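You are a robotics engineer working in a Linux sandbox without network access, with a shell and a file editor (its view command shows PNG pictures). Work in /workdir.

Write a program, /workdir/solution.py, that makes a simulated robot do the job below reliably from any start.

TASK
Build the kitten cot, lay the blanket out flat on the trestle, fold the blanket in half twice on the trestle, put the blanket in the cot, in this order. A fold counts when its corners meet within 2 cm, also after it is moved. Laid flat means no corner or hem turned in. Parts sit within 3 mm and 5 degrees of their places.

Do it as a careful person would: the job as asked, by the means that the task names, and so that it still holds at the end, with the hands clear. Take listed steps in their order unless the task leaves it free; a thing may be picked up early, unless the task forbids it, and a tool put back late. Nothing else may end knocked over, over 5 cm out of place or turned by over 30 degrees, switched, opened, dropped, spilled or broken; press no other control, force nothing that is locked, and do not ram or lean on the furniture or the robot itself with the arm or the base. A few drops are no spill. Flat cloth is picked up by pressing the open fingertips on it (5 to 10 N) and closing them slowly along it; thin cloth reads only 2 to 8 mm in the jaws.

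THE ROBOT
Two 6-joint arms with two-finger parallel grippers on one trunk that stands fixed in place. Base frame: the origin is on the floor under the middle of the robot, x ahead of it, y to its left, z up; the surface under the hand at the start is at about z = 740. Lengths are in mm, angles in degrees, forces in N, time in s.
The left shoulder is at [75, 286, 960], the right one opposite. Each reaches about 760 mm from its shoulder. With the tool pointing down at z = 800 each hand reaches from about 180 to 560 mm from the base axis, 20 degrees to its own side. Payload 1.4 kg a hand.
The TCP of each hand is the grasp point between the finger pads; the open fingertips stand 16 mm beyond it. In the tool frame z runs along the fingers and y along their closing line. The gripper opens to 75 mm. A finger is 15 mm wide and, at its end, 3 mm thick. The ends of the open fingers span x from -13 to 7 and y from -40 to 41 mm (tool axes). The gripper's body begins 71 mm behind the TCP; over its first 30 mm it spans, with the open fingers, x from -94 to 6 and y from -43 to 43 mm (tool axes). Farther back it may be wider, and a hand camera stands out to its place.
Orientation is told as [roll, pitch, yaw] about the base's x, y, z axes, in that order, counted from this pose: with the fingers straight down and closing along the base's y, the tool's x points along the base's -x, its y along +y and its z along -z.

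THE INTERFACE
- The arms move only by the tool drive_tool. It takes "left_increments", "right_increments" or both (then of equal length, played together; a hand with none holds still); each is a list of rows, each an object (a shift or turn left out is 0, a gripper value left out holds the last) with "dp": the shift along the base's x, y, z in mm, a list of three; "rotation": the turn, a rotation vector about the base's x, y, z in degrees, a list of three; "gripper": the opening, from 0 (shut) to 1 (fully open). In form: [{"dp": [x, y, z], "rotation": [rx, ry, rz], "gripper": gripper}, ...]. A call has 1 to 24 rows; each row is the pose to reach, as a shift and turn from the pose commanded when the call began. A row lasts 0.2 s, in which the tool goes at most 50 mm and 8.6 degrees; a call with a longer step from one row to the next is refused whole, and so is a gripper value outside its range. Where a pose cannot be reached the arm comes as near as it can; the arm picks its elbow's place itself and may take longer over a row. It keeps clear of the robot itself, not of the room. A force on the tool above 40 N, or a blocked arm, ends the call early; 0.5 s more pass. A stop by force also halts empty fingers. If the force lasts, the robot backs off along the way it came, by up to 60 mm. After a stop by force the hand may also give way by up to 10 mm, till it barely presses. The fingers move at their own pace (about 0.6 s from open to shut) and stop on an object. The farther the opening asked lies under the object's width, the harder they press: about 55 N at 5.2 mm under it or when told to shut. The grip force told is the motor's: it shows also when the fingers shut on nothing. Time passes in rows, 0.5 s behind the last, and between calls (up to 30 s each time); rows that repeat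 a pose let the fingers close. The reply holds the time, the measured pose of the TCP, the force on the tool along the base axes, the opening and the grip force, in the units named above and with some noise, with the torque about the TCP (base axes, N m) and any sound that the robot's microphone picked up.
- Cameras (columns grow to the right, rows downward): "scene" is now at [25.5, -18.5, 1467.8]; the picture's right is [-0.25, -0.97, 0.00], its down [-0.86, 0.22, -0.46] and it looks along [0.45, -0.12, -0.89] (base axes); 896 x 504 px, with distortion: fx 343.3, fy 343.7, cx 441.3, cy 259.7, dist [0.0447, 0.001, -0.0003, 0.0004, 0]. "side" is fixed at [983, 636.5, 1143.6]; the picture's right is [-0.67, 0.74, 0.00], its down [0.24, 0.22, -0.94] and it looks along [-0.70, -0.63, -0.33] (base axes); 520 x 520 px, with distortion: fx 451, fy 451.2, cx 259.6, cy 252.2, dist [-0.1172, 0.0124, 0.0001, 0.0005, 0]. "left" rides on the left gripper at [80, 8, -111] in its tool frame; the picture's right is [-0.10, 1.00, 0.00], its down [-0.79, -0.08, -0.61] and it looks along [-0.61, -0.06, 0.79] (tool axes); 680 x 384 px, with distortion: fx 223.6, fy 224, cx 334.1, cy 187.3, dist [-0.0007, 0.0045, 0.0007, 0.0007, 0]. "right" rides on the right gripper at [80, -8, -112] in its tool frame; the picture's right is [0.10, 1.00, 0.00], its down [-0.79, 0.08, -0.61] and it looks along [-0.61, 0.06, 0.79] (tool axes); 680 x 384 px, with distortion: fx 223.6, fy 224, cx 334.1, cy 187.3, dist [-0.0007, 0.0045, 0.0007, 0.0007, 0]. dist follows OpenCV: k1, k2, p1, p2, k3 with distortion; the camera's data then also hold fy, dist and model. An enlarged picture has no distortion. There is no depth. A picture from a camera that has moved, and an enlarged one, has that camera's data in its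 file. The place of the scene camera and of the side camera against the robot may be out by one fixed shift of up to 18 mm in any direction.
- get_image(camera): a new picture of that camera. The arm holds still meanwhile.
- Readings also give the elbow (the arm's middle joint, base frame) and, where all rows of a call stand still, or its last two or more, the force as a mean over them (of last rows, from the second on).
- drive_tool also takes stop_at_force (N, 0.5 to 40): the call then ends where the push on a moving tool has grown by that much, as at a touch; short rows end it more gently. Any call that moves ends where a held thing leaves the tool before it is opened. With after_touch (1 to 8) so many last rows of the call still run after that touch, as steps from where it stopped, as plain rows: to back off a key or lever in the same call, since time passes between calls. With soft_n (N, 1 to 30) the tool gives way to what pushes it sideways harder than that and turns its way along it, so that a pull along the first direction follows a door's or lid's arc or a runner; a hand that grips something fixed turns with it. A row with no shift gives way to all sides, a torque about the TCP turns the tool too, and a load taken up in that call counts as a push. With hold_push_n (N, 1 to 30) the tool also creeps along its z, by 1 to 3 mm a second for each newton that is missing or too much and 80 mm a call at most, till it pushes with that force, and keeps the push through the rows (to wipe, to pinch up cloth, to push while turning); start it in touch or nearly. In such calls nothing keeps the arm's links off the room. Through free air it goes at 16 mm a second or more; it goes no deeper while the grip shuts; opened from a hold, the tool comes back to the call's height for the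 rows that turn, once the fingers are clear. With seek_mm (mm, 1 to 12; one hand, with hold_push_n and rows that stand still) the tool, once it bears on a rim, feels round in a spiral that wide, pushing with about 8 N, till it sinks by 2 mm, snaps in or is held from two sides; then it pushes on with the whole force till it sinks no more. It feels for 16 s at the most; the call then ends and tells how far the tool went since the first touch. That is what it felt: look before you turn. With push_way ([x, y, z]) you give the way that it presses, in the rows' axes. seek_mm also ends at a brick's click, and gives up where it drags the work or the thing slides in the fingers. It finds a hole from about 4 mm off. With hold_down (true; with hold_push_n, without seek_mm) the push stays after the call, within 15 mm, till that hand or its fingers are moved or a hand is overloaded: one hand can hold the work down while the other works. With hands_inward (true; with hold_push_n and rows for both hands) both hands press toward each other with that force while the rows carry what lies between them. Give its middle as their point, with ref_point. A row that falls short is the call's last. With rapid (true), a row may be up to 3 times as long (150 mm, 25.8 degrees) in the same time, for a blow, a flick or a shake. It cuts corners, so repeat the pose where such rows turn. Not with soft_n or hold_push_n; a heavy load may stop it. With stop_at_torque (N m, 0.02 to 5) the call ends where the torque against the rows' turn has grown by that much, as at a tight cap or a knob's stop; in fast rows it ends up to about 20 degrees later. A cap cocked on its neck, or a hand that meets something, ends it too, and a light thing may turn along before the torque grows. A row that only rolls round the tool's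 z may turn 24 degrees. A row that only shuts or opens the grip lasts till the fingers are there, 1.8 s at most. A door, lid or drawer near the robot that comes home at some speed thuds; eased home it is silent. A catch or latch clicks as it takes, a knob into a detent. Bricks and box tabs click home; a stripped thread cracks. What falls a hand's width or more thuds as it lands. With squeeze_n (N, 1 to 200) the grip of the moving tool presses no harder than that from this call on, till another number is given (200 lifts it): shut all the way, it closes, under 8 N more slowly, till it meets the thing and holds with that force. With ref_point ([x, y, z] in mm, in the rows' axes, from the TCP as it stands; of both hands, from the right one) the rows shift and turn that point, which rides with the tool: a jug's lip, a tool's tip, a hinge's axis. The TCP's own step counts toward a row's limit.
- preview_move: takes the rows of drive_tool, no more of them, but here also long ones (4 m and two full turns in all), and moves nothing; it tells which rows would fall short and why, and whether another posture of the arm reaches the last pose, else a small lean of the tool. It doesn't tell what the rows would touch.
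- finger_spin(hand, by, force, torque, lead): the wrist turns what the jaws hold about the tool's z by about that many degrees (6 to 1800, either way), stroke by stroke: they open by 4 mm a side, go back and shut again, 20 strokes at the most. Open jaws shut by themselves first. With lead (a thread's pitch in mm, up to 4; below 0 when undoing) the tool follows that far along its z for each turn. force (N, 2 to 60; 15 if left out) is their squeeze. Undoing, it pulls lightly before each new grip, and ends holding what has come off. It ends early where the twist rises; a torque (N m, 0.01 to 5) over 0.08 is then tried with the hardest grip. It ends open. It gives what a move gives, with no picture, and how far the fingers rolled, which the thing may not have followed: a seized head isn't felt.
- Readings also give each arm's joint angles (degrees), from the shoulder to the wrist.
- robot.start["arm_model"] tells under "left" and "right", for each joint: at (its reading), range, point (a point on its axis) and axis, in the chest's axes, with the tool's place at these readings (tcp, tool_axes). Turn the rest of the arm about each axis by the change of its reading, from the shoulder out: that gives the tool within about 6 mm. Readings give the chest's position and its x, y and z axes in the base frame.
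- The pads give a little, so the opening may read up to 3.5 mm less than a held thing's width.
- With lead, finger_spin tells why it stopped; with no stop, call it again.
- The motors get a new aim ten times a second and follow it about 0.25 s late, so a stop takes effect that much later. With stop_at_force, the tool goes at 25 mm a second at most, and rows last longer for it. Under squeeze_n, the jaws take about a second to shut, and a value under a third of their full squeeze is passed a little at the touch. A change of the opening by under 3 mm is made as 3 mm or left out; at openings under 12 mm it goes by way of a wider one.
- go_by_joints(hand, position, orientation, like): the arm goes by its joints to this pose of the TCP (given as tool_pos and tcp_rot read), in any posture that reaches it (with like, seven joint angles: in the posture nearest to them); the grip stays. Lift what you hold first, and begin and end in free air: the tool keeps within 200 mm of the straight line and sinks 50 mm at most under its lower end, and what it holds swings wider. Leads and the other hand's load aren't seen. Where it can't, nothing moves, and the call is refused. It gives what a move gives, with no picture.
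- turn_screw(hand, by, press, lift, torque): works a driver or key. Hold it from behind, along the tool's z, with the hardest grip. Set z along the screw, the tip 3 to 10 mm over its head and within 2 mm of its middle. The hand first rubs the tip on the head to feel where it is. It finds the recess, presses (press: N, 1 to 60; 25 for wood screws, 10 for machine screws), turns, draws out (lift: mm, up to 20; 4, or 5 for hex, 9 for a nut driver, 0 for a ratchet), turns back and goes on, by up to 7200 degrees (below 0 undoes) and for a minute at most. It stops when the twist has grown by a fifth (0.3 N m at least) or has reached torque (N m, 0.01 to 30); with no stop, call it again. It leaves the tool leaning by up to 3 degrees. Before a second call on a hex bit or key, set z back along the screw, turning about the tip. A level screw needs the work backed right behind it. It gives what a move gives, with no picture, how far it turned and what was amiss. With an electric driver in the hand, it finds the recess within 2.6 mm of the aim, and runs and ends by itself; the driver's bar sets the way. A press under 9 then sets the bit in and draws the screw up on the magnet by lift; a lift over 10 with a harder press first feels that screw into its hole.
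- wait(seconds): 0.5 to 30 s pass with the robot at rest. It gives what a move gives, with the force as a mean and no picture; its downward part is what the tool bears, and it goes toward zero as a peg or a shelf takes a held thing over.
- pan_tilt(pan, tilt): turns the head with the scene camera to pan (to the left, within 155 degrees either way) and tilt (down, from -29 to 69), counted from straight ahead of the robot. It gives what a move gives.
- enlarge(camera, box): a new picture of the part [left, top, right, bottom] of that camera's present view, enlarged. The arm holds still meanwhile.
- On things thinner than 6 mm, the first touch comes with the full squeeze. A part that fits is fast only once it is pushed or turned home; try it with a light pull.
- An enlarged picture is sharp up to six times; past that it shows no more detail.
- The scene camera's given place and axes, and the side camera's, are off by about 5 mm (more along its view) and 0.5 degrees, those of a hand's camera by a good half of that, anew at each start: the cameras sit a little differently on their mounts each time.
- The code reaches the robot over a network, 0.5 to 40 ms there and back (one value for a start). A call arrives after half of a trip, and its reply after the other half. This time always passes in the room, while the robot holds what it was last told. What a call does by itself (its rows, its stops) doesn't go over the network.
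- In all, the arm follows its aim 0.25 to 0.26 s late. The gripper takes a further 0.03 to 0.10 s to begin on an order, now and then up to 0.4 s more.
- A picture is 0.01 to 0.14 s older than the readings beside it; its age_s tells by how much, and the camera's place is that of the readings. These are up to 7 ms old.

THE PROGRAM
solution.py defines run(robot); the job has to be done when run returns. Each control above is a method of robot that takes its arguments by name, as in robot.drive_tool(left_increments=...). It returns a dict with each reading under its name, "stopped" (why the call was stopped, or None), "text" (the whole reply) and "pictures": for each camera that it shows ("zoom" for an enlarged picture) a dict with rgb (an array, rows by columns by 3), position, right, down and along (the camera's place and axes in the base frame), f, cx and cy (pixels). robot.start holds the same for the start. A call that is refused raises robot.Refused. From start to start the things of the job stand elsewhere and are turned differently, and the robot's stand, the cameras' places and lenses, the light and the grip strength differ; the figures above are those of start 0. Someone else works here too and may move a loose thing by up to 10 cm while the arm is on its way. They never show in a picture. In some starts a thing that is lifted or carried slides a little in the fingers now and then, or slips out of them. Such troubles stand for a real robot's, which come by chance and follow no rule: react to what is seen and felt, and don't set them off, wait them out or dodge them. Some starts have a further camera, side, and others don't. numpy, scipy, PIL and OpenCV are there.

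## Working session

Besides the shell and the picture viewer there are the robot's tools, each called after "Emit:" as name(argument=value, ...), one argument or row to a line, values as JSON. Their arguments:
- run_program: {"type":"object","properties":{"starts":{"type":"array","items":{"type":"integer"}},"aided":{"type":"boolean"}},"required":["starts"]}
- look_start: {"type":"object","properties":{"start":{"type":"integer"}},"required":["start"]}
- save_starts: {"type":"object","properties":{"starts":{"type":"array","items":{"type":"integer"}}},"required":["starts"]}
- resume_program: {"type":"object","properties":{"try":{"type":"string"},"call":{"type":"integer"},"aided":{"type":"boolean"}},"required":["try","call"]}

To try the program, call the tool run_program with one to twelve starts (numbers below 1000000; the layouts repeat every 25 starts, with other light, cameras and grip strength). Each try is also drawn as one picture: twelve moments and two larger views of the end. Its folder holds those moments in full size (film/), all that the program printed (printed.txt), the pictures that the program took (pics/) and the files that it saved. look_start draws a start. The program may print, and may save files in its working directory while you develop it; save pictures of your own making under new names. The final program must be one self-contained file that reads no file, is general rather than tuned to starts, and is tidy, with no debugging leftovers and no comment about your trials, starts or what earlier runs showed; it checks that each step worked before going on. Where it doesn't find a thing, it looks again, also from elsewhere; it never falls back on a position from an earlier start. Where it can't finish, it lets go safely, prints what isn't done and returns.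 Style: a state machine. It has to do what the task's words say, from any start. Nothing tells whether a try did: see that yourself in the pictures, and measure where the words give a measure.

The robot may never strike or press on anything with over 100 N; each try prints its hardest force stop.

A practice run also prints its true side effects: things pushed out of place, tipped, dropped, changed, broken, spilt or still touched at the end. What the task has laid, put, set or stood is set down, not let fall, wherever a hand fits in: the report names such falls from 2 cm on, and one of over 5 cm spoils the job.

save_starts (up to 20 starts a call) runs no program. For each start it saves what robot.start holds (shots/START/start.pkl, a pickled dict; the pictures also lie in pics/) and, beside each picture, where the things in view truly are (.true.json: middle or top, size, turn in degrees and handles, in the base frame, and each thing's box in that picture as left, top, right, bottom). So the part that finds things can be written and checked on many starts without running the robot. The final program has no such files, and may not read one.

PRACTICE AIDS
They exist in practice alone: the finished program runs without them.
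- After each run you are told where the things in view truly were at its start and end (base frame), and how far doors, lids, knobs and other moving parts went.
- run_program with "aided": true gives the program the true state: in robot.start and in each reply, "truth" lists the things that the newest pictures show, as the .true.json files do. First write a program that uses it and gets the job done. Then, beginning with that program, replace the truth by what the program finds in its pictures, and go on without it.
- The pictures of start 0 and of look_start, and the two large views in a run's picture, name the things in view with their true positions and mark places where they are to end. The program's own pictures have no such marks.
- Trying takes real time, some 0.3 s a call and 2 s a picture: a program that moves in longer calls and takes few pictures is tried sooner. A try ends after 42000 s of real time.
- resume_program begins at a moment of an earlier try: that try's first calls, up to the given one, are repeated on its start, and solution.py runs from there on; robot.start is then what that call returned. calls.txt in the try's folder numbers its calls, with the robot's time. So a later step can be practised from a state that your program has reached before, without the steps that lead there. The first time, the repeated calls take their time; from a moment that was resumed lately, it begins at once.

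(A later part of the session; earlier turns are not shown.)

```bash
cd /workdir && cat src/f_reach.py src/i_job.py solution.py dev/lib.py
```

```text
# ---------------------------------------------------------------- choosing the hand's attitude along a path

def attitudes(twists, sways, nods):
    """Turns of the tool about the vertical, about its closing line and across that line."""
    angles = block(twists, sways, nods)
    return angles, Rotation.from_euler("ZXY", angles[:, [0, 2, 1]], True).as_matrix() @ DOWN


LEVEL = attitudes(np.arange(-50, 51, 10), np.arange(-55, 56, 5), (-4, 0, 4))
FREE = attitudes(np.arange(-90, 91, 15), *[(-110, -95, -80, -65, -50, -36, -24, -12, 0, 12, 24, 36, 50, 65, 80, 95, 110)] * 2)


class Station:
    """A point on a fingertip path.

    closing is the heading of the jaws' closing line and nod how far the fingers should point that way;
    care weighs leaving that attitude: by twisting, by swaying about the closing line and by nodding.
    Where the point can't be reached, it may give by so many mm toward the middle of the arm's range.
    """

    def __init__(self, point, closing, nod=0.0, care=(0.2, 0.2, 0.2), choices=FREE, opening=0.0, margin=12.0,
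                 back=0.0, give=240):
        self.point, self.closing, self.nod, self.care = np.asarray(point, float), closing, nod, care
        self.choices, self.opening, self.margin, self.back, self.give = choices, opening, margin, back, give

    def options(self, rig, hand, boxes, flip, other=None):
        """The tool poses that may serve, with their postures and costs; other is the other arm's posture."""
        angles, turns = self.choices
        turns = turn(EZ, self.closing - 90) @ turns
        easier = unit(at_height(ARM_BASE[hand] + 300 * EX, min(self.point[2], 1100)) - self.point)
        for give in range(0, self.give + 1, 15):
            poses = frame(turns @ turn(EZ, 180 * flip), self.point + give * easier - turns @ (TIP + self.back * EY))
            joints, slack = rig.solve(hand, poses)
            costs = (((angles - (0, 0, self.nod)) * self.care / 20) ** 2).sum(1) + (np.maximum(14 - slack, 0) / 8) ** 2
            order = np.argsort(costs)
            order = order[slack[order] > 4][:600]
            balls = arm_balls(hand, joints[order], self.opening)
            room = np.minimum(clearance(balls, boxes), clearance(arm_balls(hand, joints[order], fingers=False), TABLE_TOP))
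            if other is not None:
                room = np.minimum(room, between(balls, arm_balls(OTHER[hand], other, self.opening)) - 8)
            room = np.minimum(room, 3 * (apply(poses[order], [(-96, 0, -45)])[:, 0, 2] - TABLE_Z - 10))
            costs[order] += (np.maximum(self.margin + 20 - room, 0) / 14) ** 2 + give / 3
            order = order[room > self.margin][:250]
            if len(order):
                break
        if give or not len(order): trace("gave", hand, flip, self.point, give, len(room), len(order), quiet=True)
        return poses[order], joints[order], costs[order]


def plan_path(rig, hand, stations, boxes, flip, start=None, others=None):
    """The best tool poses for a row of stations and their cost, or (None, inf).

    flip turns the hand by half a turn; others are the other arm's postures at these stations.
    """
    layers = []
    totals, before = np.zeros(1), None if start is None else start[None]
    for index, station in enumerate(stations):
        poses, joints, costs = station.options(rig, hand, boxes, flip, None if others is None else others[index])
        if not len(poses):
            return None, np.inf
        steps = np.zeros((1, len(poses))) if before is None else (((joints - before[:, None]) / 50) ** 2).sum(-1)
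        layers.append((poses, np.argmin(totals[:, None] + steps, 0)))
        totals, before = (totals[:, None] + steps).min(0) + costs, joints
    path, best = [], np.argmin(totals)
    for poses, back in reversed(layers):
        path.insert(0, poses[best])
        best = back[best]
    return np.array(path), totals.min()


def plan_paths(rig, stations, boxes, flips=None):
    """Paths for one hand or for two that keep clear of each other: ({hand: poses}, {hand: flip}, cost).

    With flips given, the hands already hold something and go on from where they are.
    """
    def options(hand, others=None):
        return [plan_path(rig, hand, stations[hand], boxes, flip, rig.posture(hand) if flips else None, others) + (flip,)
                for flip in ([flips[hand]] if flips else (0, 1))]

    def summary(plans):
        return ({hand: plan[0] for hand, plan in plans.items()}, {hand: plan[2] for hand, plan in plans.items()},
                sum(plan[1] for plan in plans.values()))

    alone = {}
    for hand in stations:
        alone[hand] = min(options(hand), key=lambda plan: plan[1])
        if alone[hand][0] is None:
            return summary(alone)
    postures = {hand: solve_arm(hand, plan[0])[0] for hand, plan in alone.items()}
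    if len(alone) == 1 or between(*(arm_balls(hand, postures[hand], 60) for hand in HANDS)).min() > 25:
        return summary(alone)
    return min((summary({**alone, hand: min(options(hand, postures[OTHER[hand]]), key=lambda plan: plan[1])})
                for hand in HANDS), key=lambda plan: plan[2])


def make_room(scene, builder, cloth, home):
    aside = shift(-100 * scene.table[:3, 1]) @ home
    cloth.choose_spot(aside)
    spot = Boxes([(cloth.spot, np.r_[HEM - 500 * EZ, HEM + 500 * EZ])])

    def crowded(cot):
        return max(min(45, spot.distance(apply(aside, COT_RIM)).min()) - spot.distance(apply(cot, COT_RIM)).min(), 0)

    for allowed in (8, 12, 20):
        if crowded(scene.cot) > allowed:
            builder.drag_cot(lambda cot: crowded(cot) / 5 + norm(apply(cot, FEET) - apply(home, FEET)).max() / 60, 4000)
    cloth.choose_spot(scene.cot)
import sys; sys.path.insert(0,'/workdir/dev')
from lib import *
@guard
def run(robot):
    g,sc=prepared(robot); b=Builder(g,sc); c=Cloth(g,sc); home=sc.cot
    for n in BOARDS: b.build(n)
    sc.seated=list(BOARDS)
    make_room(sc,b,c,home); checkpoint(g,sc,b,c,home)
    for i in range(3):
        try:
            if c.spread(): break
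        except Trouble as e: why(e); c.put_down()
    log('FLAT',c.is_flat(c.look())); checkpoint(g,sc,b,c,home)
import glob,json,os,sys,pickle,time
for _f in sorted(glob.glob('/workdir/src/*.py')):
    exec(compile(open(_f).read(),_f,'exec'))
from PIL import Image
np.set_printoptions(precision=1,suppress=True,linewidth=170)
def load(path):
    d=json.load(open(path[:-4]+'.json')); d['rgb']=np.array(Image.open(path).convert('RGB'))
    p=Picture(d); p.path=path; return p
def save(path,img): Image.fromarray(np.asarray(img).astype(np.uint8)).save(path)
def mosaic(imgs,cols,path='/tmp/m.png',w=None):
    imgs=[np.dstack([i]*3) if i.ndim==2 else i for i in imgs]
    if w: imgs=[cv2.resize(i,(w,int(i.shape[0]*w/i.shape[1])),interpolation=cv2.INTER_AREA) for i in imgs]
    h=max(i.shape[0] for i in imgs);w=max(i.shape[1] for i in imgs);rows=-(-len(imgs)//cols)
    m=np.zeros((h*rows,w*cols,3),np.uint8)
    for k,i in enumerate(imgs): m[h*(k//cols):h*(k//cols)+i.shape[0],w*(k%cols):w*(k%cols)+i.shape[1]]=i
    save(path,m)
def label(img,t,at=(4,14)):
    cv2.putText(img,str(t),at,0,0.5,(0,0,0),3);cv2.putText(img,str(t),at,0,0.5,(255,255,0),1);return img
def truth(s):
    d={}
    for s2 in (s%25,s%25+25):
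        for f in glob.glob(f'/workdir/shots/{s2}/pics/*.true.json'):
            for o in json.load(open(f))['things']: d[o['name']]=o
    return d
import re
def start_no(): return int(re.search(r'start(\d+)',os.getcwd()).group(1))
def log(*a):
    with open('log.txt','a') as f: print(*a,file=f)
class Spy:
    """dev wrapper: logs every call and keeps truth"""
    def __init__(s,robot):
        s._r=robot; s.start=robot.start; s.Refused=robot.Refused; s.T={o['name']:o for o in robot.start.get('truth',[])}; s.n=0; s.t0=time.time()
        s.f=open('calls.pkl','wb'); SPY[0]=s; s.t=0; pickle.dump(robot.start,open('start.pkl','wb')); open('src.txt','w').write(''.join(open(f).read() for f in sorted(glob.glob('/workdir/src/*.py'))))
    def __getattr__(s,name):
        def call(**k):
            r=getattr(s._r,name)(**k); s.n+=1; s.t=r.get('t',s.t)
            s.T.update({o['name']:o for o in r.get('truth',[])})
            pickle.dump((s.n,name,k,{a:b for a,b in r.items() if a!='pictures'},time.time()-s.t0),s.f); s.f.flush()
            extra=[l for l in r['text'].split('\n') if not re.match(r'(t:|left_|right_|chest|head pan|taken|\S+ joints allow|[\d.]+ times)',l)]
            if extra or r['stopped']: log('   #',s.n,name,r.get('t'),extra)
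            return r
        return call
def box(c,size,yaw=0):
    return np.array([np.array(c)+turn(EZ,yaw)@(np.array(s)*size/2) for s in itertools.product((-1,1),repeat=3)])
def calls(d):
    out=[];f=open(d+'/calls.pkl','rb')
    try:
        while True: out.append(pickle.load(f))
    except Exception: return out
def pic(d):
    p=Picture.__new__(Picture); p.__dict__=dict(d); p.rgb=p.rgb.astype(np.float32); return p
def draw(p,parts,pose,img=None,col=(255,255,0),covers=()):
    img=u8(p) if img is None else img
    for u in outline(p,parts,pose,covers)[1]: cv2.circle(img,tuple((u*16).astype(int)),12,col,-1,cv2.LINE_AA,4)
    return img

def u8(p): return np.clip(p.rgb,0,255).astype(np.uint8)
SPY=[None]; _k=[0]
def fmt(x):
    if isinstance(x,(float,np.floating)): return f'{x:.2f}'
    return str(x)
def trace(*a,show=None,img=None,outline=None,hands=(),board=None,pose=None,keep=None,quiet=False):
    s=SPY[0]
    if quiet: return
    if s is None: print(*map(fmt,a)); return
    tag=''
    if keep is not None and KEEP[0]:
        pk=lambda p: {**p.__dict__,'rgb':u8(p)}
        pickle.dump(([pk(p) for p in keep[0]],*keep[1:],dict(s.T)),open(f'k{s.n:03d}.pkl','wb'))
    if board and s.T:
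        if pose is None: s.get_image(camera='scene')
        if board in s.T:
            o=s.T[board]; c=s.T['kitten cot'] if 'kitten cot' in s.T else s.T['cot']; C=frame(turn(EZ,c['yaw']),at_height(c.get('centre',c.get('top')),740)); mid=(0,0,o['size'][2]/2)
            t=apply(inverse(C),o['centre'])
            if pose is None: a+=('TRUE',t-apply(SEATS[board],mid),wrap(o['yaw']-c['yaw']),o['tilt'])
            else: a+=('ERR',apply(pose,mid)-t,wrap(heading(pose[:3,0])-o['yaw']+c['yaw']))
    if outline is not None:
        img=show_outline(outline,s.T); pickle.dump((s.n,outline.points,s.T.get('blanket')),open(f'o{s.n:03d}.pkl','wb'))
    if hands and VERBOSE[0]:
        ims=[np.asarray(s.get_image(camera=h)['pictures'][h]['rgb']).astype(np.uint8) for h in hands if h in s.start['pictures']]
        ims=[cv2.resize(i[120:384,190:490],(575,506),interpolation=cv2.INTER_CUBIC) if i.shape[0]==384 else cv2.resize(i,(506,506)) if i.shape[0]==520 else cv2.resize(i[:,150:750],(600,506)) for i in ims]
        img=np.concatenate(ims,1)
    if (outline is not None or hands) and 'blanket' in s.T: a=a+('TRUE',np.array(s.T['blanket']['own_corners']).astype(int).tolist(),s.T['blanket'].get('lies_open'))
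    if show is not None or img is not None:
        _k[0]+=1; tag=f'd{_k[0]:03d}_{a[0]}.jpg'.replace(' ','_'); Image.fromarray(draw(*show) if img is None else img).save(tag,quality=88)
    log(f'[{s.n} t={s.t} r={time.time()-s.t0:.0f}]',*map(fmt,a),tag)
def show_outline(o,T=None,marks=()):
    p=o.picture; im=u8(p)
    for u in p.pixels(o.points[::2]): cv2.circle(im,tuple((u*16).astype(int)),10,(255,255,0),-1,cv2.LINE_AA,4)
    for t in o.tips():
        u=p.pixels(t.point); cv2.circle(im,tuple(u.astype(int)),5,(0,255,255),1); label(im,f'{t.score:.2f}',tuple(p.pixels(t.point-22*toward(t.inward)).astype(int)-(14,-4)))
    if T is not None and 'blanket' in T:
        for i,c in enumerate(T['blanket']['own_corners']):
            u=p.pixels(c).astype(int); cv2.drawMarker(im,tuple(u),(255,255,255),cv2.MARKER_CROSS,12,1); cv2.putText(im,str(i),tuple(u+(5,-5)),0,0.7,(255,255,255),2)
    for m in marks: cv2.drawMarker(im,tuple(p.pixels(m).astype(int)),(0,0,255),cv2.MARKER_TILTED_CROSS,10,2)
    return im

VERBOSE=[True]; KEEP=[False]
import traceback
def guard(f):
    def run(robot):
        try: f(Spy(robot))
        except Exception as e:
            tb=traceback.extract_tb(e.__traceback__); log('EXC',repr(e)[:300],[(t.name,t.lineno) for t in tb[1:]])
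    return run
class Ideal:
    """offline robot: goes exactly where told"""
    class Refused(Exception): pass
    def __init__(s,pan=-4):
        s.P={h:rest_pose(h,2) for h in HANDS}; s.G={h:75. for h in HANDS}; s.t=0; s.rows=[]
        a=turn(EZ,pan)@turn(EY,55)
        s.start=s.r(); s.start['pictures']={'scene':dict(rgb=np.zeros((504,896,3)),position=[27,-3,1468],right=-a[:,1],down=-a[:,2],along=a[:,0],f=343,cx=448,cy=252)}
        for h in HANDS:
            R=s.P[h][:3,:3]; sd=SIDE[h]; s.start['pictures'][h]=dict(rgb=np.zeros((384,680,3)),position=apply(s.P[h],(80,8*sd,-111)),right=R@[-.1*sd,1,0],down=R@[-.79,-.08*sd,-.61],along=R@[-.61,-.06*sd,.79],f=224,cx=340,cy=192)
    def r(s):
        d={'stopped':None,'t':s.t,'text':''}
        for h in HANDS:
            d[h+'_tool_pos']=s.P[h][:3,3].copy(); d[h+'_tcp_rot']=Rotation.from_matrix(s.P[h][:3,:3]@DOWN).as_euler('xyz',True); d[h+'_finger_gap']=max(s.G[h],8); d[h+'_contact_force']=[0,0,0]
        return d
    def drive_tool(s,**k):
        for h in HANDS:
            if h+'_increments' in k:
                rows=k[h+'_increments']; P=s.P[h]; n=len(rows)
                for row in rows:
                    s.P[h]=frame(turn(row.get('rotation',[0,0,0]))@P[:3,:3],P[:3,3]+row['dp']); s.G[h]=row.get('gripper',s.G[h]/75)*75; s.rows.append((h,s.P[h]))
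        s.t+=0.2*n+0.5
        return s.r()
def offline(s):
    L=pickle.load(open('/workdir/dev/layouts.pkl','rb'))[s]
    g=Rig(Ideal(heading(L['table'][:3,0])-4)); sc=Scene(g)
    sc.table,sc.table_size,sc.cot,sc.rack,sc.leaflet=L['table'],np.array([740.,1380]),L['cot'],L['rack'],L['leaflet']
    sc.boards={n:sc.rack@RACK_SLOT[n] for n in BOARDS}; sc.expect_blanket(truth(s)['blanket']['corners'])
    return g,sc
def sub(f,a,b):
    f='/workdir/src/'+[x for x in os.listdir('/workdir/src') if x.startswith(f)][0]; s=open(f).read(); assert s.count(a)==1,(f,s.count(a),a); open(f,'w').write(s.replace(a,b))
def prepared(robot):
    """dev: survey, cached per start number"""
    g=Rig(robot); sc=Scene(g); f=f'/workdir/dev/cache/{start_no()}.pkl'
    if os.path.exists(f):
        d=pickle.load(open(f,'rb')); sc.__dict__.update(d['scene']); g.gains,g.correction=d['gains'],d['correction']
        for h in HANDS: g.calibration[h]=Calibration(h,d['cal'][h]); g.goal[h]=g.pose(h)
        g.reading=robot.pan_tilt(pan=d['pan'],tilt=55); sc.rest(which=2); g.look()
    else:
        sc.survey(); pan=[c[2]['pan'] for c in calls('.') if c[1]=='pan_tilt'][-1]
        pickle.dump(dict(scene={k:v for k,v in sc.__dict__.items() if k!='rig'},gains=g.gains,correction=g.correction,cal={h:g.calibration[h].values for h in HANDS},pan=pan),open(f,'wb'))
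    return g,sc
def cut(f,a,b,new):
    f='/workdir/src/'+[x for x in os.listdir('/workdir/src') if x.startswith(f)][0]; s=open(f).read(); i=s.index(a); j=s.index(b,i) if b else len(s); open(f,'w').write(s[:i]+new+s[j:])

class Replay:
    """feeds a recorded try back to the program"""
    class Refused(Exception): pass
    def __init__(s,d,start):
        s.C=calls(d); s.files=sorted(f for f in glob.glob(d+'/pics/*.png') if not os.path.basename(f).startswith('000')); s.n=0; s.T={}
        s.files.sort(key=lambda f:int(os.path.basename(f).split('_')[0]))
        f=d+'/start.pkl'
        s.start=pickle.load(open(f if os.path.exists(f) else f'/workdir/shots/{start}/start.pkl','rb'))
    def __getattr__(s,name):
        def call(**k):
            if s.n>=len(s.C): raise EOFError
            c=s.C[s.n]; s.n+=1; assert c[1]==name,(s.n,c[1],name)
            r=dict(c[3]); s.T.update({o['name']:o for o in r.get('truth',[])})
            if name in ('enlarge','get_image'):
                f=s.files.pop(0); d=json.load(open(f[:-4]+'.json')); d['rgb']=np.array(Image.open(f).convert('RGB'))
                r['pictures']={'zoom' if name=='enlarge' else k['camera']:d}
            return r
        return call
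def checkpoint(g,*objs):
    r=g.robot; g.robot=None; rd=g.reading; g.reading={a:b for a,b in rd.items() if a!='pictures'}
    pickle.dump((g,)+objs,open(f'cp{r.n}.pkl','wb')); g.robot=r; log('checkpoint',r.n)
def restore(robot,path):
    o=pickle.load(open(path,'rb')); o[0].robot=robot; robot.start['pictures']={'scene':0,'left':0,'right':0,**pickle.load(open(os.path.dirname(path)+'/start.pkl','rb'))['pictures']}; return o

def why(e): log('TROUBLE',str(e)[:150],[(t.name,t.lineno) for t in traceback.extract_tb(e.__traceback__)[1:]])
```

```bash
cd /workdir && cat src/e_survey.py
```

```text
# ---------------------------------------------------------------- finding the things

HAND_MARKS = np.array([(0, 38, 0), (0, -38, 0), (86, 0, -120)], float)
STANDING = ((0.01, 0.01, 5), (20, 20, 0.05))
RESTS = [np.array(q, float) for q in ((135, 35, 55, 80, 0, 0), (-15, 5, 80, 75, 0, 0), (100, -12, 95, 80, 0, 0))]


def rest_pose(hand, which=0):
    return tool_pose(hand, RESTS[which] * (SIDE[hand], 1, 1, 1, 1, 1))


def colour_masks(picture):
    red, blue = tints(picture.rgb)
    light = cv2.GaussianBlur(picture.rgb[..., 1], (0, 0), 0.8)
    green = (red < -0.11) & (blue > -0.42) & (blue < -0.04)
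    level = np.median(light[green]) if green.any() else 100.0
    return {"green": green, "lawn": (red < 0) & (blue < -0.45),
            "wood": (red > 0.13) & (red < 0.5) & (blue < -0.3),
            "cloth": (red > 0.17) & (blue > -0.14) & (red + blue > 0.17),
            "white": (np.abs(red - 0.02) < 0.11) & (blue > -0.26) & (light > min(1.05 * level, 150))}


def largest(mask, share=1.0):
    """The largest patch of a mask, with those that have a given share of its size."""
    labels = ndimage.label(mask)[0]
    sizes = np.bincount(labels.ravel(), mask.ravel())
    return (sizes >= max(share * sizes.max(), 1))[labels]


def opened(mask, size):
    return cv2.morphologyEx(mask.view(np.uint8), cv2.MORPH_OPEN, np.ones((size, size), np.uint8)).view(bool)


class Outline:
    """The blanket's silhouette, laid onto the trestle: points 2 mm apart, counter-clockwise."""

    def __init__(self, picture, on_table, needed=True, level=TABLE_Z + 4):
        self.picture, self.points = picture, np.zeros((0, 3))
        mask = opened(colour_masks(picture)["cloth"], 3).view(np.uint8)
        mask = cv2.morphologyEx(mask, cv2.MORPH_CLOSE, np.ones((3, 3), np.uint8))
        rims = [picture.on_level(rim[:, 0], level) for rim in
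                cv2.findContours(mask, cv2.RETR_EXTERNAL, cv2.CHAIN_APPROX_NONE)[0] if len(rim) > 60]
        rims = [rim for rim in rims if on_table(rim).mean() > 0.5 and abs(enclosed(rim)) > 8000]
        if rims:
            rim = max(rims, key=lambda rim: abs(enclosed(rim)))
            rim = ndimage.gaussian_filter1d(rim if enclosed(rim) > 0 else rim[::-1], 1.5, axis=0, mode="wrap")
            rim = np.r_[rim, rim[:1]]
            run = np.r_[0, np.cumsum(norm(np.diff(rim, axis=0)))]
            self.points = np.stack([np.interp(np.arange(0, run[-1] - 1, 2.0), run, c) for c in rim.T], 1)
            self.area = enclosed(self.points)
        elif needed:
            raise Trouble("the blanket is not in sight")

    def tips(self):
        """The points where the outline sticks out, the most corner-like first."""
        points, tips = self.points, []
        bend = turning(points, 12)
        for index in np.flatnonzero((bend == ndimage.maximum_filter1d(bend, 21, mode="wrap")) & (bend > 35)):
            near = (index + np.arange(-4, 5)) % len(points)
            tips.append(Tip(points, near[np.argmax(turning(points, 4)[near])]))
        return sorted(tips, key=lambda tip: -tip.score)


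class Tip:
    """A point of an outline, with the two edges that meet there and how much it looks like a true corner."""

    def __init__(self, points, index):
        self.index, self.point = index, points[index]
        arms = [points[(index + way * np.arange(2, 16)) % len(points)] for way in (1, -1)]
        self.edges = unit([arm[-4:].mean(0) - arm[:4].mean(0) for arm in arms])
        self.inward = heading(self.edges.sum(0))
        self.angle = np.degrees(np.arccos(self.edges[0] @ self.edges[1]))
        self.bow = max(np.abs(np.cross(edge, arm - arm.mean(0))[:, 2]).max() for edge, arm in zip(self.edges, arms))
        self.score = np.exp(-((self.angle - 88) / 22) ** 2 - (self.bow / 1.5) ** 2)


def turning(points, span):
    """By how many degrees a closed line turns left over a span of points on either side."""
    before, after = points - np.roll(points, span, 0), np.roll(points, -span, 0) - points
    return np.degrees(np.arctan2(np.cross(before, after)[:, 2], (before * after).sum(1)))


def enclosed(points):
    return np.cross(points, np.roll(points, -1, 0))[:, 2].sum() / 2


class Scene:
    """Where the things of the job are, as far as they have been seen."""

    def __init__(self, rig):
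        self.rig = rig
        self.table = self.table_size = self.cot = self.leaflet = self.rack = self.heap = None
        self.boards, self.seated, self.sightings = {}, [], {hand: [] for hand in HANDS}

    def boxes(self, *left_out):
        items = [(pose, np.concatenate(BOARDS[name])) for name, pose in self.boards.items() if name not in left_out]
        if self.cot is not None and "cot" not in left_out:
            items += [(self.cot, part) for part in COT_BOXES]
        if self.heap is not None and "blanket" not in left_out:
            items.append(self.heap)
        if self.rack is not None and "rack" not in left_out:
            items.append((self.rack, RACK))
        if self.leaflet is not None and "leaflet" not in left_out:
            items.append((self.leaflet @ frame(turn(EX, -26.6)), block((-210, 210), (0, 110), (0, 297))))
        return BODY + Boxes(items + ([] if "table" in left_out else TABLE_TOP.items))

    def rest(self, hands=HANDS, which=0):
        self.rig.travel({hand: rest_pose(hand, which) for hand in hands}, self.boxes())

    def step_aside(self, hands, points):
        """Moves arms as little as it takes for the head camera to see the points."""
        rig, goals = self.rig, {}
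        for hand in hands:
            if sight(rig.view.eye, points, rig.balls(hand)).min() > 12:
                continue
            now = rig.posture(hand)
            joints = np.array([(SIDE[hand] * swing, *bends, 0, np.clip(now[5] + SIDE[hand] * swing - now[0], -100, 100))
                               for swing in range(-40, 146, 5)
                               for bends in ((-12, 110, 70), (10, 95, 65), (35, 60, 70), (60, 30, 60))], float)
            balls = arm_balls(hand, joints)
            costs = (np.abs(joints - now).max(1) + 6 * np.maximum(15 - sight(rig.view.eye, points, balls).min(1), 0)
                     + 1e3 * (np.minimum(clearance(balls, self.boxes()), between(balls, rig.balls(OTHER[hand]))) < 35))
            goals[hand] = tool_pose(hand, joints[np.argmin(costs)])
        if goals:
            rig.travel(goals, self.boxes())

    def make_way(self, hand, poses):
        """Takes the other arm out of the way of a hand that is to go to these poses."""
        rig = self.rig
        balls = arm_balls(hand, solve_arm(hand, np.asarray(poses))[0], load=rig.load[hand])
        for which in (2, 0):
            if between(balls, rig.balls(OTHER[hand])).min() < 80:
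                self.rest([OTHER[hand]], which)

    def close_up(self, subject, points, camera="scene"):
        """A close-up of the cot or of a board, in which the robot and the other boards count as hidden."""
        rig = self.rig
        picture = rig.close_up(points, 8, camera)
        solids = [apply(pose, part * (1.02, 1.6, 1.03)) for name, pose in self.boards.items() if name != subject
                  for part in BOARDS[name]]
        for hand in HANDS:
            if subject == "cot" and len(rig.load[hand]):
                solids.append(apply(rig.pose(hand), rig.load[hand][:, None, :3] + block(*[(-8, 8)] * 3)).reshape(-1, 3))
            picture.hidden |= shade(picture, arm_balls(hand, rig.joints(hand), rig.gap(hand)), 3 if hand == camera else 9)
        picture.hidden |= fill(picture, solids + ([] if camera in HANDS else [BEAM + 3 * EX]))
        return picture

    def view_from(self, hand, name, pose):
        """Views of a board over the cot by a hand's camera, whose place is taken from the cot."""
        solids = [apply(pose, part) for part in BOARDS[name]]
        picture = self.close_up(name, np.concatenate([apply(self.cot, COT_RIM), *solids]), hand)
        seen, support = fit_shape([(picture, wooden(picture), COT)], self.cot, (25, 8), (1, 6), solids, 1.0)
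        trace("view", support, (inverse(self.cot) @ seen)[:3, 3], turn_vector((inverse(self.cot) @ seen)[:3, :3]))
        if support < 0.5:
            return []
        picture.pose = self.cot @ inverse(seen) @ picture.pose
        face = [part[part[:, 1] * apply(inverse(pose), picture.eye)[1] > 0] for part in BOARDS[name]]
        return [(picture, looks(picture), parts) for parts in (face, BOARDS[name])]

    def see_board(self, name, guess, loose, lookout=None):
        """The pose of a board near a guess, or None; a second view may come from the lookout hand."""
        picture = self.close_up(name, apply(guess, np.concatenate(BOARDS[name])))
        picture.hidden |= fill(picture, [apply(pose, solid) for pose, solid in ((self.rack, RACK), (self.leaflet, LEAFLET[0]))
                                         if pose is not None])
        views = [(picture, colourless(picture), BOARDS[name])] + (self.view_from(lookout, name, guess) if lookout else [])
        sides = [apply(self.cot, part) for part in COT_BOXES[1:]]
        for picture, _, _ in views:
            picture.hidden |= fill(picture, [side for side in sides if apply(inverse(guess), side)[:, 2].max() > 0
                                             and guess[2, 3] < TABLE_Z + POST_TOP + 25])
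        pose, support = fit_shape(views, guess, (24, 6), loose, swelling=1.0)
        trace("board", name, support, (inverse(guess) @ pose)[:3, 3], turn_vector((inverse(guess) @ pose)[:3, :3]), board=name, pose=inverse(self.cot) @ pose, show=(picture, BOARDS[name], pose))
        return pose if support > (0.7 if len(views) > 1 else 0.55) else None

    def balance_colours(self):
        """Scales the colours so that the robot's own grey beam has none."""
        view = self.rig.view
        pixels = view.pixels(block(np.linspace(60, 135, 12), np.linspace(-200, 200, 40), [900]))
        colour = np.median(sample(cv2.blur(view.rgb, (5, 5)), pixels[view.shows(pixels, 3)]), 0)
        if np.isfinite(colour).all():
            self.rig.gains = self.rig.gains * np.clip(colour[1] / colour, 0.8, 1.25)

    def find_table(self, view):
        top = largest(opened(colour_masks(view)["green"], 5), 0.06)
        if top.sum() < 0.04 * top.size:
            return False
        rim = np.concatenate(cv2.findContours(top.view(np.uint8), cv2.RETR_EXTERNAL, cv2.CHAIN_APPROX_NONE)[0])
        centre, size, angle = cv2.minAreaRect(view.on_level(rim[:, 0], TABLE_Z)[:, :2].astype(np.float32))
        angle += 90 * (size[0] > size[1])
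        angle += 180 * (toward(angle)[:2] @ centre < 0)
        self.table, self.table_size = frame(turn(EZ, angle), at_height(centre, TABLE_Z)), np.sort(size)
        return True

    def face_table(self):
        """Turns the head to the trestle, where it then stays."""
        rig = self.rig
        for pan in (None, 0, 50, -50):
            if pan is not None:
                rig.reading = rig.robot.pan_tilt(pan=pan, tilt=55)
            if self.find_table(rig.look()):
                ahead = unit(at_height(self.table[:3, 3], 0)) + self.table[:3, 0]
                rig.reading = rig.robot.pan_tilt(pan=float(heading(ahead)) - 4, tilt=55)
                if self.find_table(rig.look()):
                    return
        raise Trouble("the trestle is not in sight")

    def places(self, step, inset):
        x, y = self.table_size / 2 - inset
        return apply(self.table, block(np.arange(-x, x, step), np.arange(-y, y, step), [0]))

    def evidence(self, colour, hidden=()):
        """+1 where the head camera shows a colour, -1 where it shows another, 0 where it can't tell."""
        view = self.rig.view
        masks = colour_masks(view)
        against = np.any([mask for name, mask in masks.items() if name not in (colour, "wood")], 0)
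        unseen = fill(view, [BEAM, *hidden])
        for hand in HANDS:
            unseen |= shade(view, self.rig.balls(hand), 6)
            shoulder, elbow = arm_points(hand, self.rig.joints(hand))[0][:2]
            unseen |= shade(view, (np.linspace(shoulder, elbow, 8), np.full(8, 40)))
        return (masks[colour].astype(np.float32) - against) * ~unseen

    def find_cot(self):
        """Measures the cot where it was last seen, or else searches the trestle for it."""
        for guess in (self.cot, None):
            if guess is None:
                guess, _ = search_shape(self.rig.look(), COT, self.evidence("wood"), self.places(30, 120),
                                        np.arange(0, 180, 10))
                old = self.table[:3, 0] if self.cot is None else self.cot[:3, 1]
                guess = guess @ frame(turn(EZ, 180 * (guess[:3, 1] @ old < 0)))
            picture = self.close_up("cot", apply(guess, np.concatenate(COT)))
            guess, support = fit_shape([(picture, wooden(picture), COT)], guess, (30, 10),
                                       (2, 20) if self.cot is None else STANDING)
            trace("cot", guess[:3, 3], heading(guess[:3, 0]), support)
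            if support > 0.5:
                self.cot = guess
                self.boards.update({name: guess @ SEATS[name] for name in self.seated})
                return
        raise Trouble("the cot is not in sight")

    def level_camera(self):
        """Corrects the head camera so that the cot stands level on the trestle."""
        rig = self.rig
        change = shift(rig.view.eye) @ frame(turn(np.degrees(np.cross(self.cot[:3, 2], EZ)))) @ shift(-rig.view.eye)
        change = shift(0, 0, TABLE_Z - (change @ self.cot)[2, 3]) @ change
        rig.correction, rig.view.pose, self.cot = (change @ pose for pose in (rig.correction, rig.view.pose, self.cot))

    def find_leaflet(self):
        view = self.rig.view
        yaws = heading(self.table[:3, 0]) - 90 + np.arange(-48, 49, 8)
        pose, score = search_shape(view, LEAFLET, self.evidence("white"), self.places(25, 130), yaws)
        if score > 0.4:
            pose, support = fit_shape([(view, colourless(view), LEAFLET)], pose, (40, 12), STANDING)
            trace("leaflet", pose[:3, 3], heading(pose[:3, 0]), score, support)
            self.leaflet = pose

    def find_rack(self, names):
        """Finds the rack by the boards that still stand in it."""
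        parts = [apply(RACK_SLOT[name], part) for name in names for part in BOARDS[name]]
        hidden = [] if self.leaflet is None else [apply(self.leaflet, LEAFLET[0] * (1.04, 1.1, 1.03) + (0, -8, 0))]
        hidden += [apply(pose, part) for name, pose in self.boards.items() if name not in names for part in BOARDS[name]]
        view = self.rig.view
        evidence = self.evidence("white", hidden)
        evidence *= fill(view, [apply(self.table, block(*[(-s / 2 + 8, s / 2 - 8) for s in self.table_size], [0]))])
        places = self.places(14, 60)
        near = cv2.dilate(opened(evidence > 0, 2).view(np.uint8), np.ones((31, 31), np.uint8))
        places = places[sample(near, view.pixels(places + 50 * EZ)) > 0]
        if not len(places):
            return False
        pose, score = search_shape(view, parts, evidence, places, np.arange(0, 360, 6))
        picture = self.rig.close_up(apply(pose, np.concatenate(parts)), 8)
        pose, support = fit_shape([(picture, colourless(picture), parts)], pose, (14, 5), ((0.2, 0.2, 4), (15, 15, 1)))
        trace("rack", pose[:3, 3], heading(pose[:3, 0]), score, support)
        if support > 0.55:
            self.rack = pose
            self.boards.update({name: pose @ RACK_SLOT[name] for name in names})
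        return support > 0.55

    def seek_rack(self, names):
        for which in range(len(RESTS)):
            if which:
                self.rest(which=which)
                self.rig.look()
            if self.find_rack(names):
                return
        raise Trouble("the boards are not in sight")

    def see_hand(self, hand, reach):
        """The pose of a hand as the head camera sees it, or None."""
        rig = self.rig
        pose = rig.pose(hand)
        parts, rest = gripper_shape(hand, rig.gap(hand))
        picture = rig.close_up(apply(pose, np.concatenate(parts)), 16)
        pose, support = fit_shape([(picture, dark_grey(picture), parts)], pose, (reach,), (3, 8),
                                  [apply(pose, part) for part in rest])
        pose, support = fit_shape([(picture, dark_grey(picture), parts)], pose, (reach / 2, 5), (3, 8),
                                  [apply(pose, part) for part in rest])
        trace("hand", hand, pose[:3, 3] - rig.pose(hand)[:3, 3], support)
        return pose if support > 0.65 else None

    def showing_postures(self, hand, count):
        """Varied postures over the work in which the head camera sees the fingers and the hand's camera."""
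        rig, eye, rng = self.rig, self.rig.view.eye, np.random.default_rng(count)
        spots = apply(self.table, rng.uniform((-330, -480, 60), (60, 420, 230), (40000, 3)))
        turns = Rotation.from_euler("xyz", rng.uniform(-1, 1, (len(spots), 3)) * (50, 60, 130), True).as_matrix()
        poses = frame(turns @ DOWN, spots)
        joints, slack = rig.solve(hand, poses)
        joints, poses = joints[slack > 12], poses[slack > 12]
        marks = apply(poses, HAND_MARKS)
        behind = eye + (marks - eye) * (eye[2] - TABLE_Z) / (eye[2] - marks[..., 2:])
        facing = np.einsum("nij,ni->nj", poses[:, :3, :3], unit(eye - poses[:, :3, 3]))
        centres, radii = arm_balls(hand, joints, fingers=False)
        joints = joints[self.on_table(behind, 40).all(1)
                        & ((behind[..., 0] > 240) | (np.abs(behind[..., 1]) > 620)).all(1)
                        & (facing[:, 2] > -0.75) & (np.abs(facing[:, 1]) < 0.75)
                        & (sight(eye, behind, (centres[:, :-2], radii[:-2])).min(1) > 22)
                        & (sight(eye, behind, rig.balls(OTHER[hand])).min(1) > 30)
                        & (clearance(arm_balls(hand, joints), self.boxes()) > 40)]
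        spread = np.c_[joints[:, 3:] * (1, 1, 0.5), tool_pose(hand, joints)[:, :3, 3] / 3]
        chosen = [np.argmin(norm(spread - spread.mean(0)))]
        while len(chosen) < count:
            nearest = np.min([norm(spread - spread[i]) for i in chosen], 0)
            chosen.append(np.argsort(nearest)[int(0.97 * len(nearest))])
        trace("postures", hand, len(joints))
        tour = [rig.joints(hand)]
        while chosen:
            tour.append(joints[chosen.pop(int(np.argmin(np.abs(joints[chosen] - tour[-1]).max(1))))])
        return tour[1:]

    def check_hand(self, hand, reach=14):
        """Adds a sighting of a hand, if there is one to be had, and refits its arm's calibration."""
        rig, seen = self.rig, self.see_hand(hand, reach)
        if seen is None:
            return
        marks = apply(seen, HAND_MARKS)
        self.sightings[hand].append((rig.told(hand), marks))
        told, marks = map(np.array, zip(*self.sightings[hand]))
        rays = unit(marks - rig.view.eye)

        def misses(values):
            error = apply(tool_pose(hand, Calibration(hand, values).joints(told)), HAND_MARKS) - marks - 3.0 * rays
            error -= 0.7 * rays * (error * rays).sum(-1, keepdims=True)
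            return np.r_[np.ravel(error / (1 + (error / 3) ** 2) ** 0.25) / 1.5, values / Calibration.SPREAD]

        fit = optimize.least_squares(misses, rig.calibration[hand].values, x_scale=Calibration.SPREAD)
        trace("calibration", hand, len(told), fit.x[:9], fit.cost)
        aim = rig.calibration[hand].told(rig.posture(hand))
        rig.calibration[hand] = Calibration(hand, fit.x)
        rig.goal[hand] = tool_pose(hand, rig.calibration[hand].joints(aim))

    def calibrate(self):
        """Shows each hand to the head camera in several postures."""
        rig = self.rig
        for hand in HANDS:
            for count in (7, 10):
                if len(self.sightings[hand]) < 5:
                    for posture in self.showing_postures(hand, count):
                        rig.travel({hand: tool_pose(hand, posture)}, self.boxes(), {hand: 75}, more=True)
                        rig.stay([hand])
                        self.check_hand(hand, 40 if len(self.sightings[hand]) < 3 else 20)
            if len(self.sightings[hand]) < 4:
                raise Trouble("the %s hand was not seen well enough" % hand)
            self.rest([hand], 2)

    def find_blanket(self):
        """The blanket's outline, from a close-up of where it was or else from a search of the trestle."""
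        rig = self.rig
        for search in (self.heap is None, True):
            if search:
                around = Outline(rig.look(), self.on_table).points
            else:
                around = apply(self.heap[0], self.heap[1] * (1, 1, 0))
            picture = rig.close_up(around, 14)
            outline = Outline(picture, self.on_table, search)
            if len(outline.points) and picture.shows(picture.pixels(outline.points), 3).all():
                break
        self.expect_blanket(outline.points)
        return outline

    def expect_blanket(self, points):
        centre, size, angle = cv2.minAreaRect(np.asarray(points)[:, :2].astype(np.float32))
        self.heap = (frame(turn(EZ, angle), at_height(centre, TABLE_Z)),
                     block(*[(-s / 2, s / 2) for s in size], (0, 75)))

    def on_table(self, points, inset=0.0):
        return (np.abs(apply(inverse(self.table), points)[..., :2]) < self.table_size / 2 - inset).all(-1)

    def survey(self):
        self.balance_colours()
        self.rest()
        self.face_table()
        self.find_cot()
        self.level_camera()
        self.find_table(self.rig.view)
        self.find_leaflet()
        self.find_blanket()
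        self.seek_rack(list(BOARDS))
        self.rest(which=2)
        self.calibrate()
```

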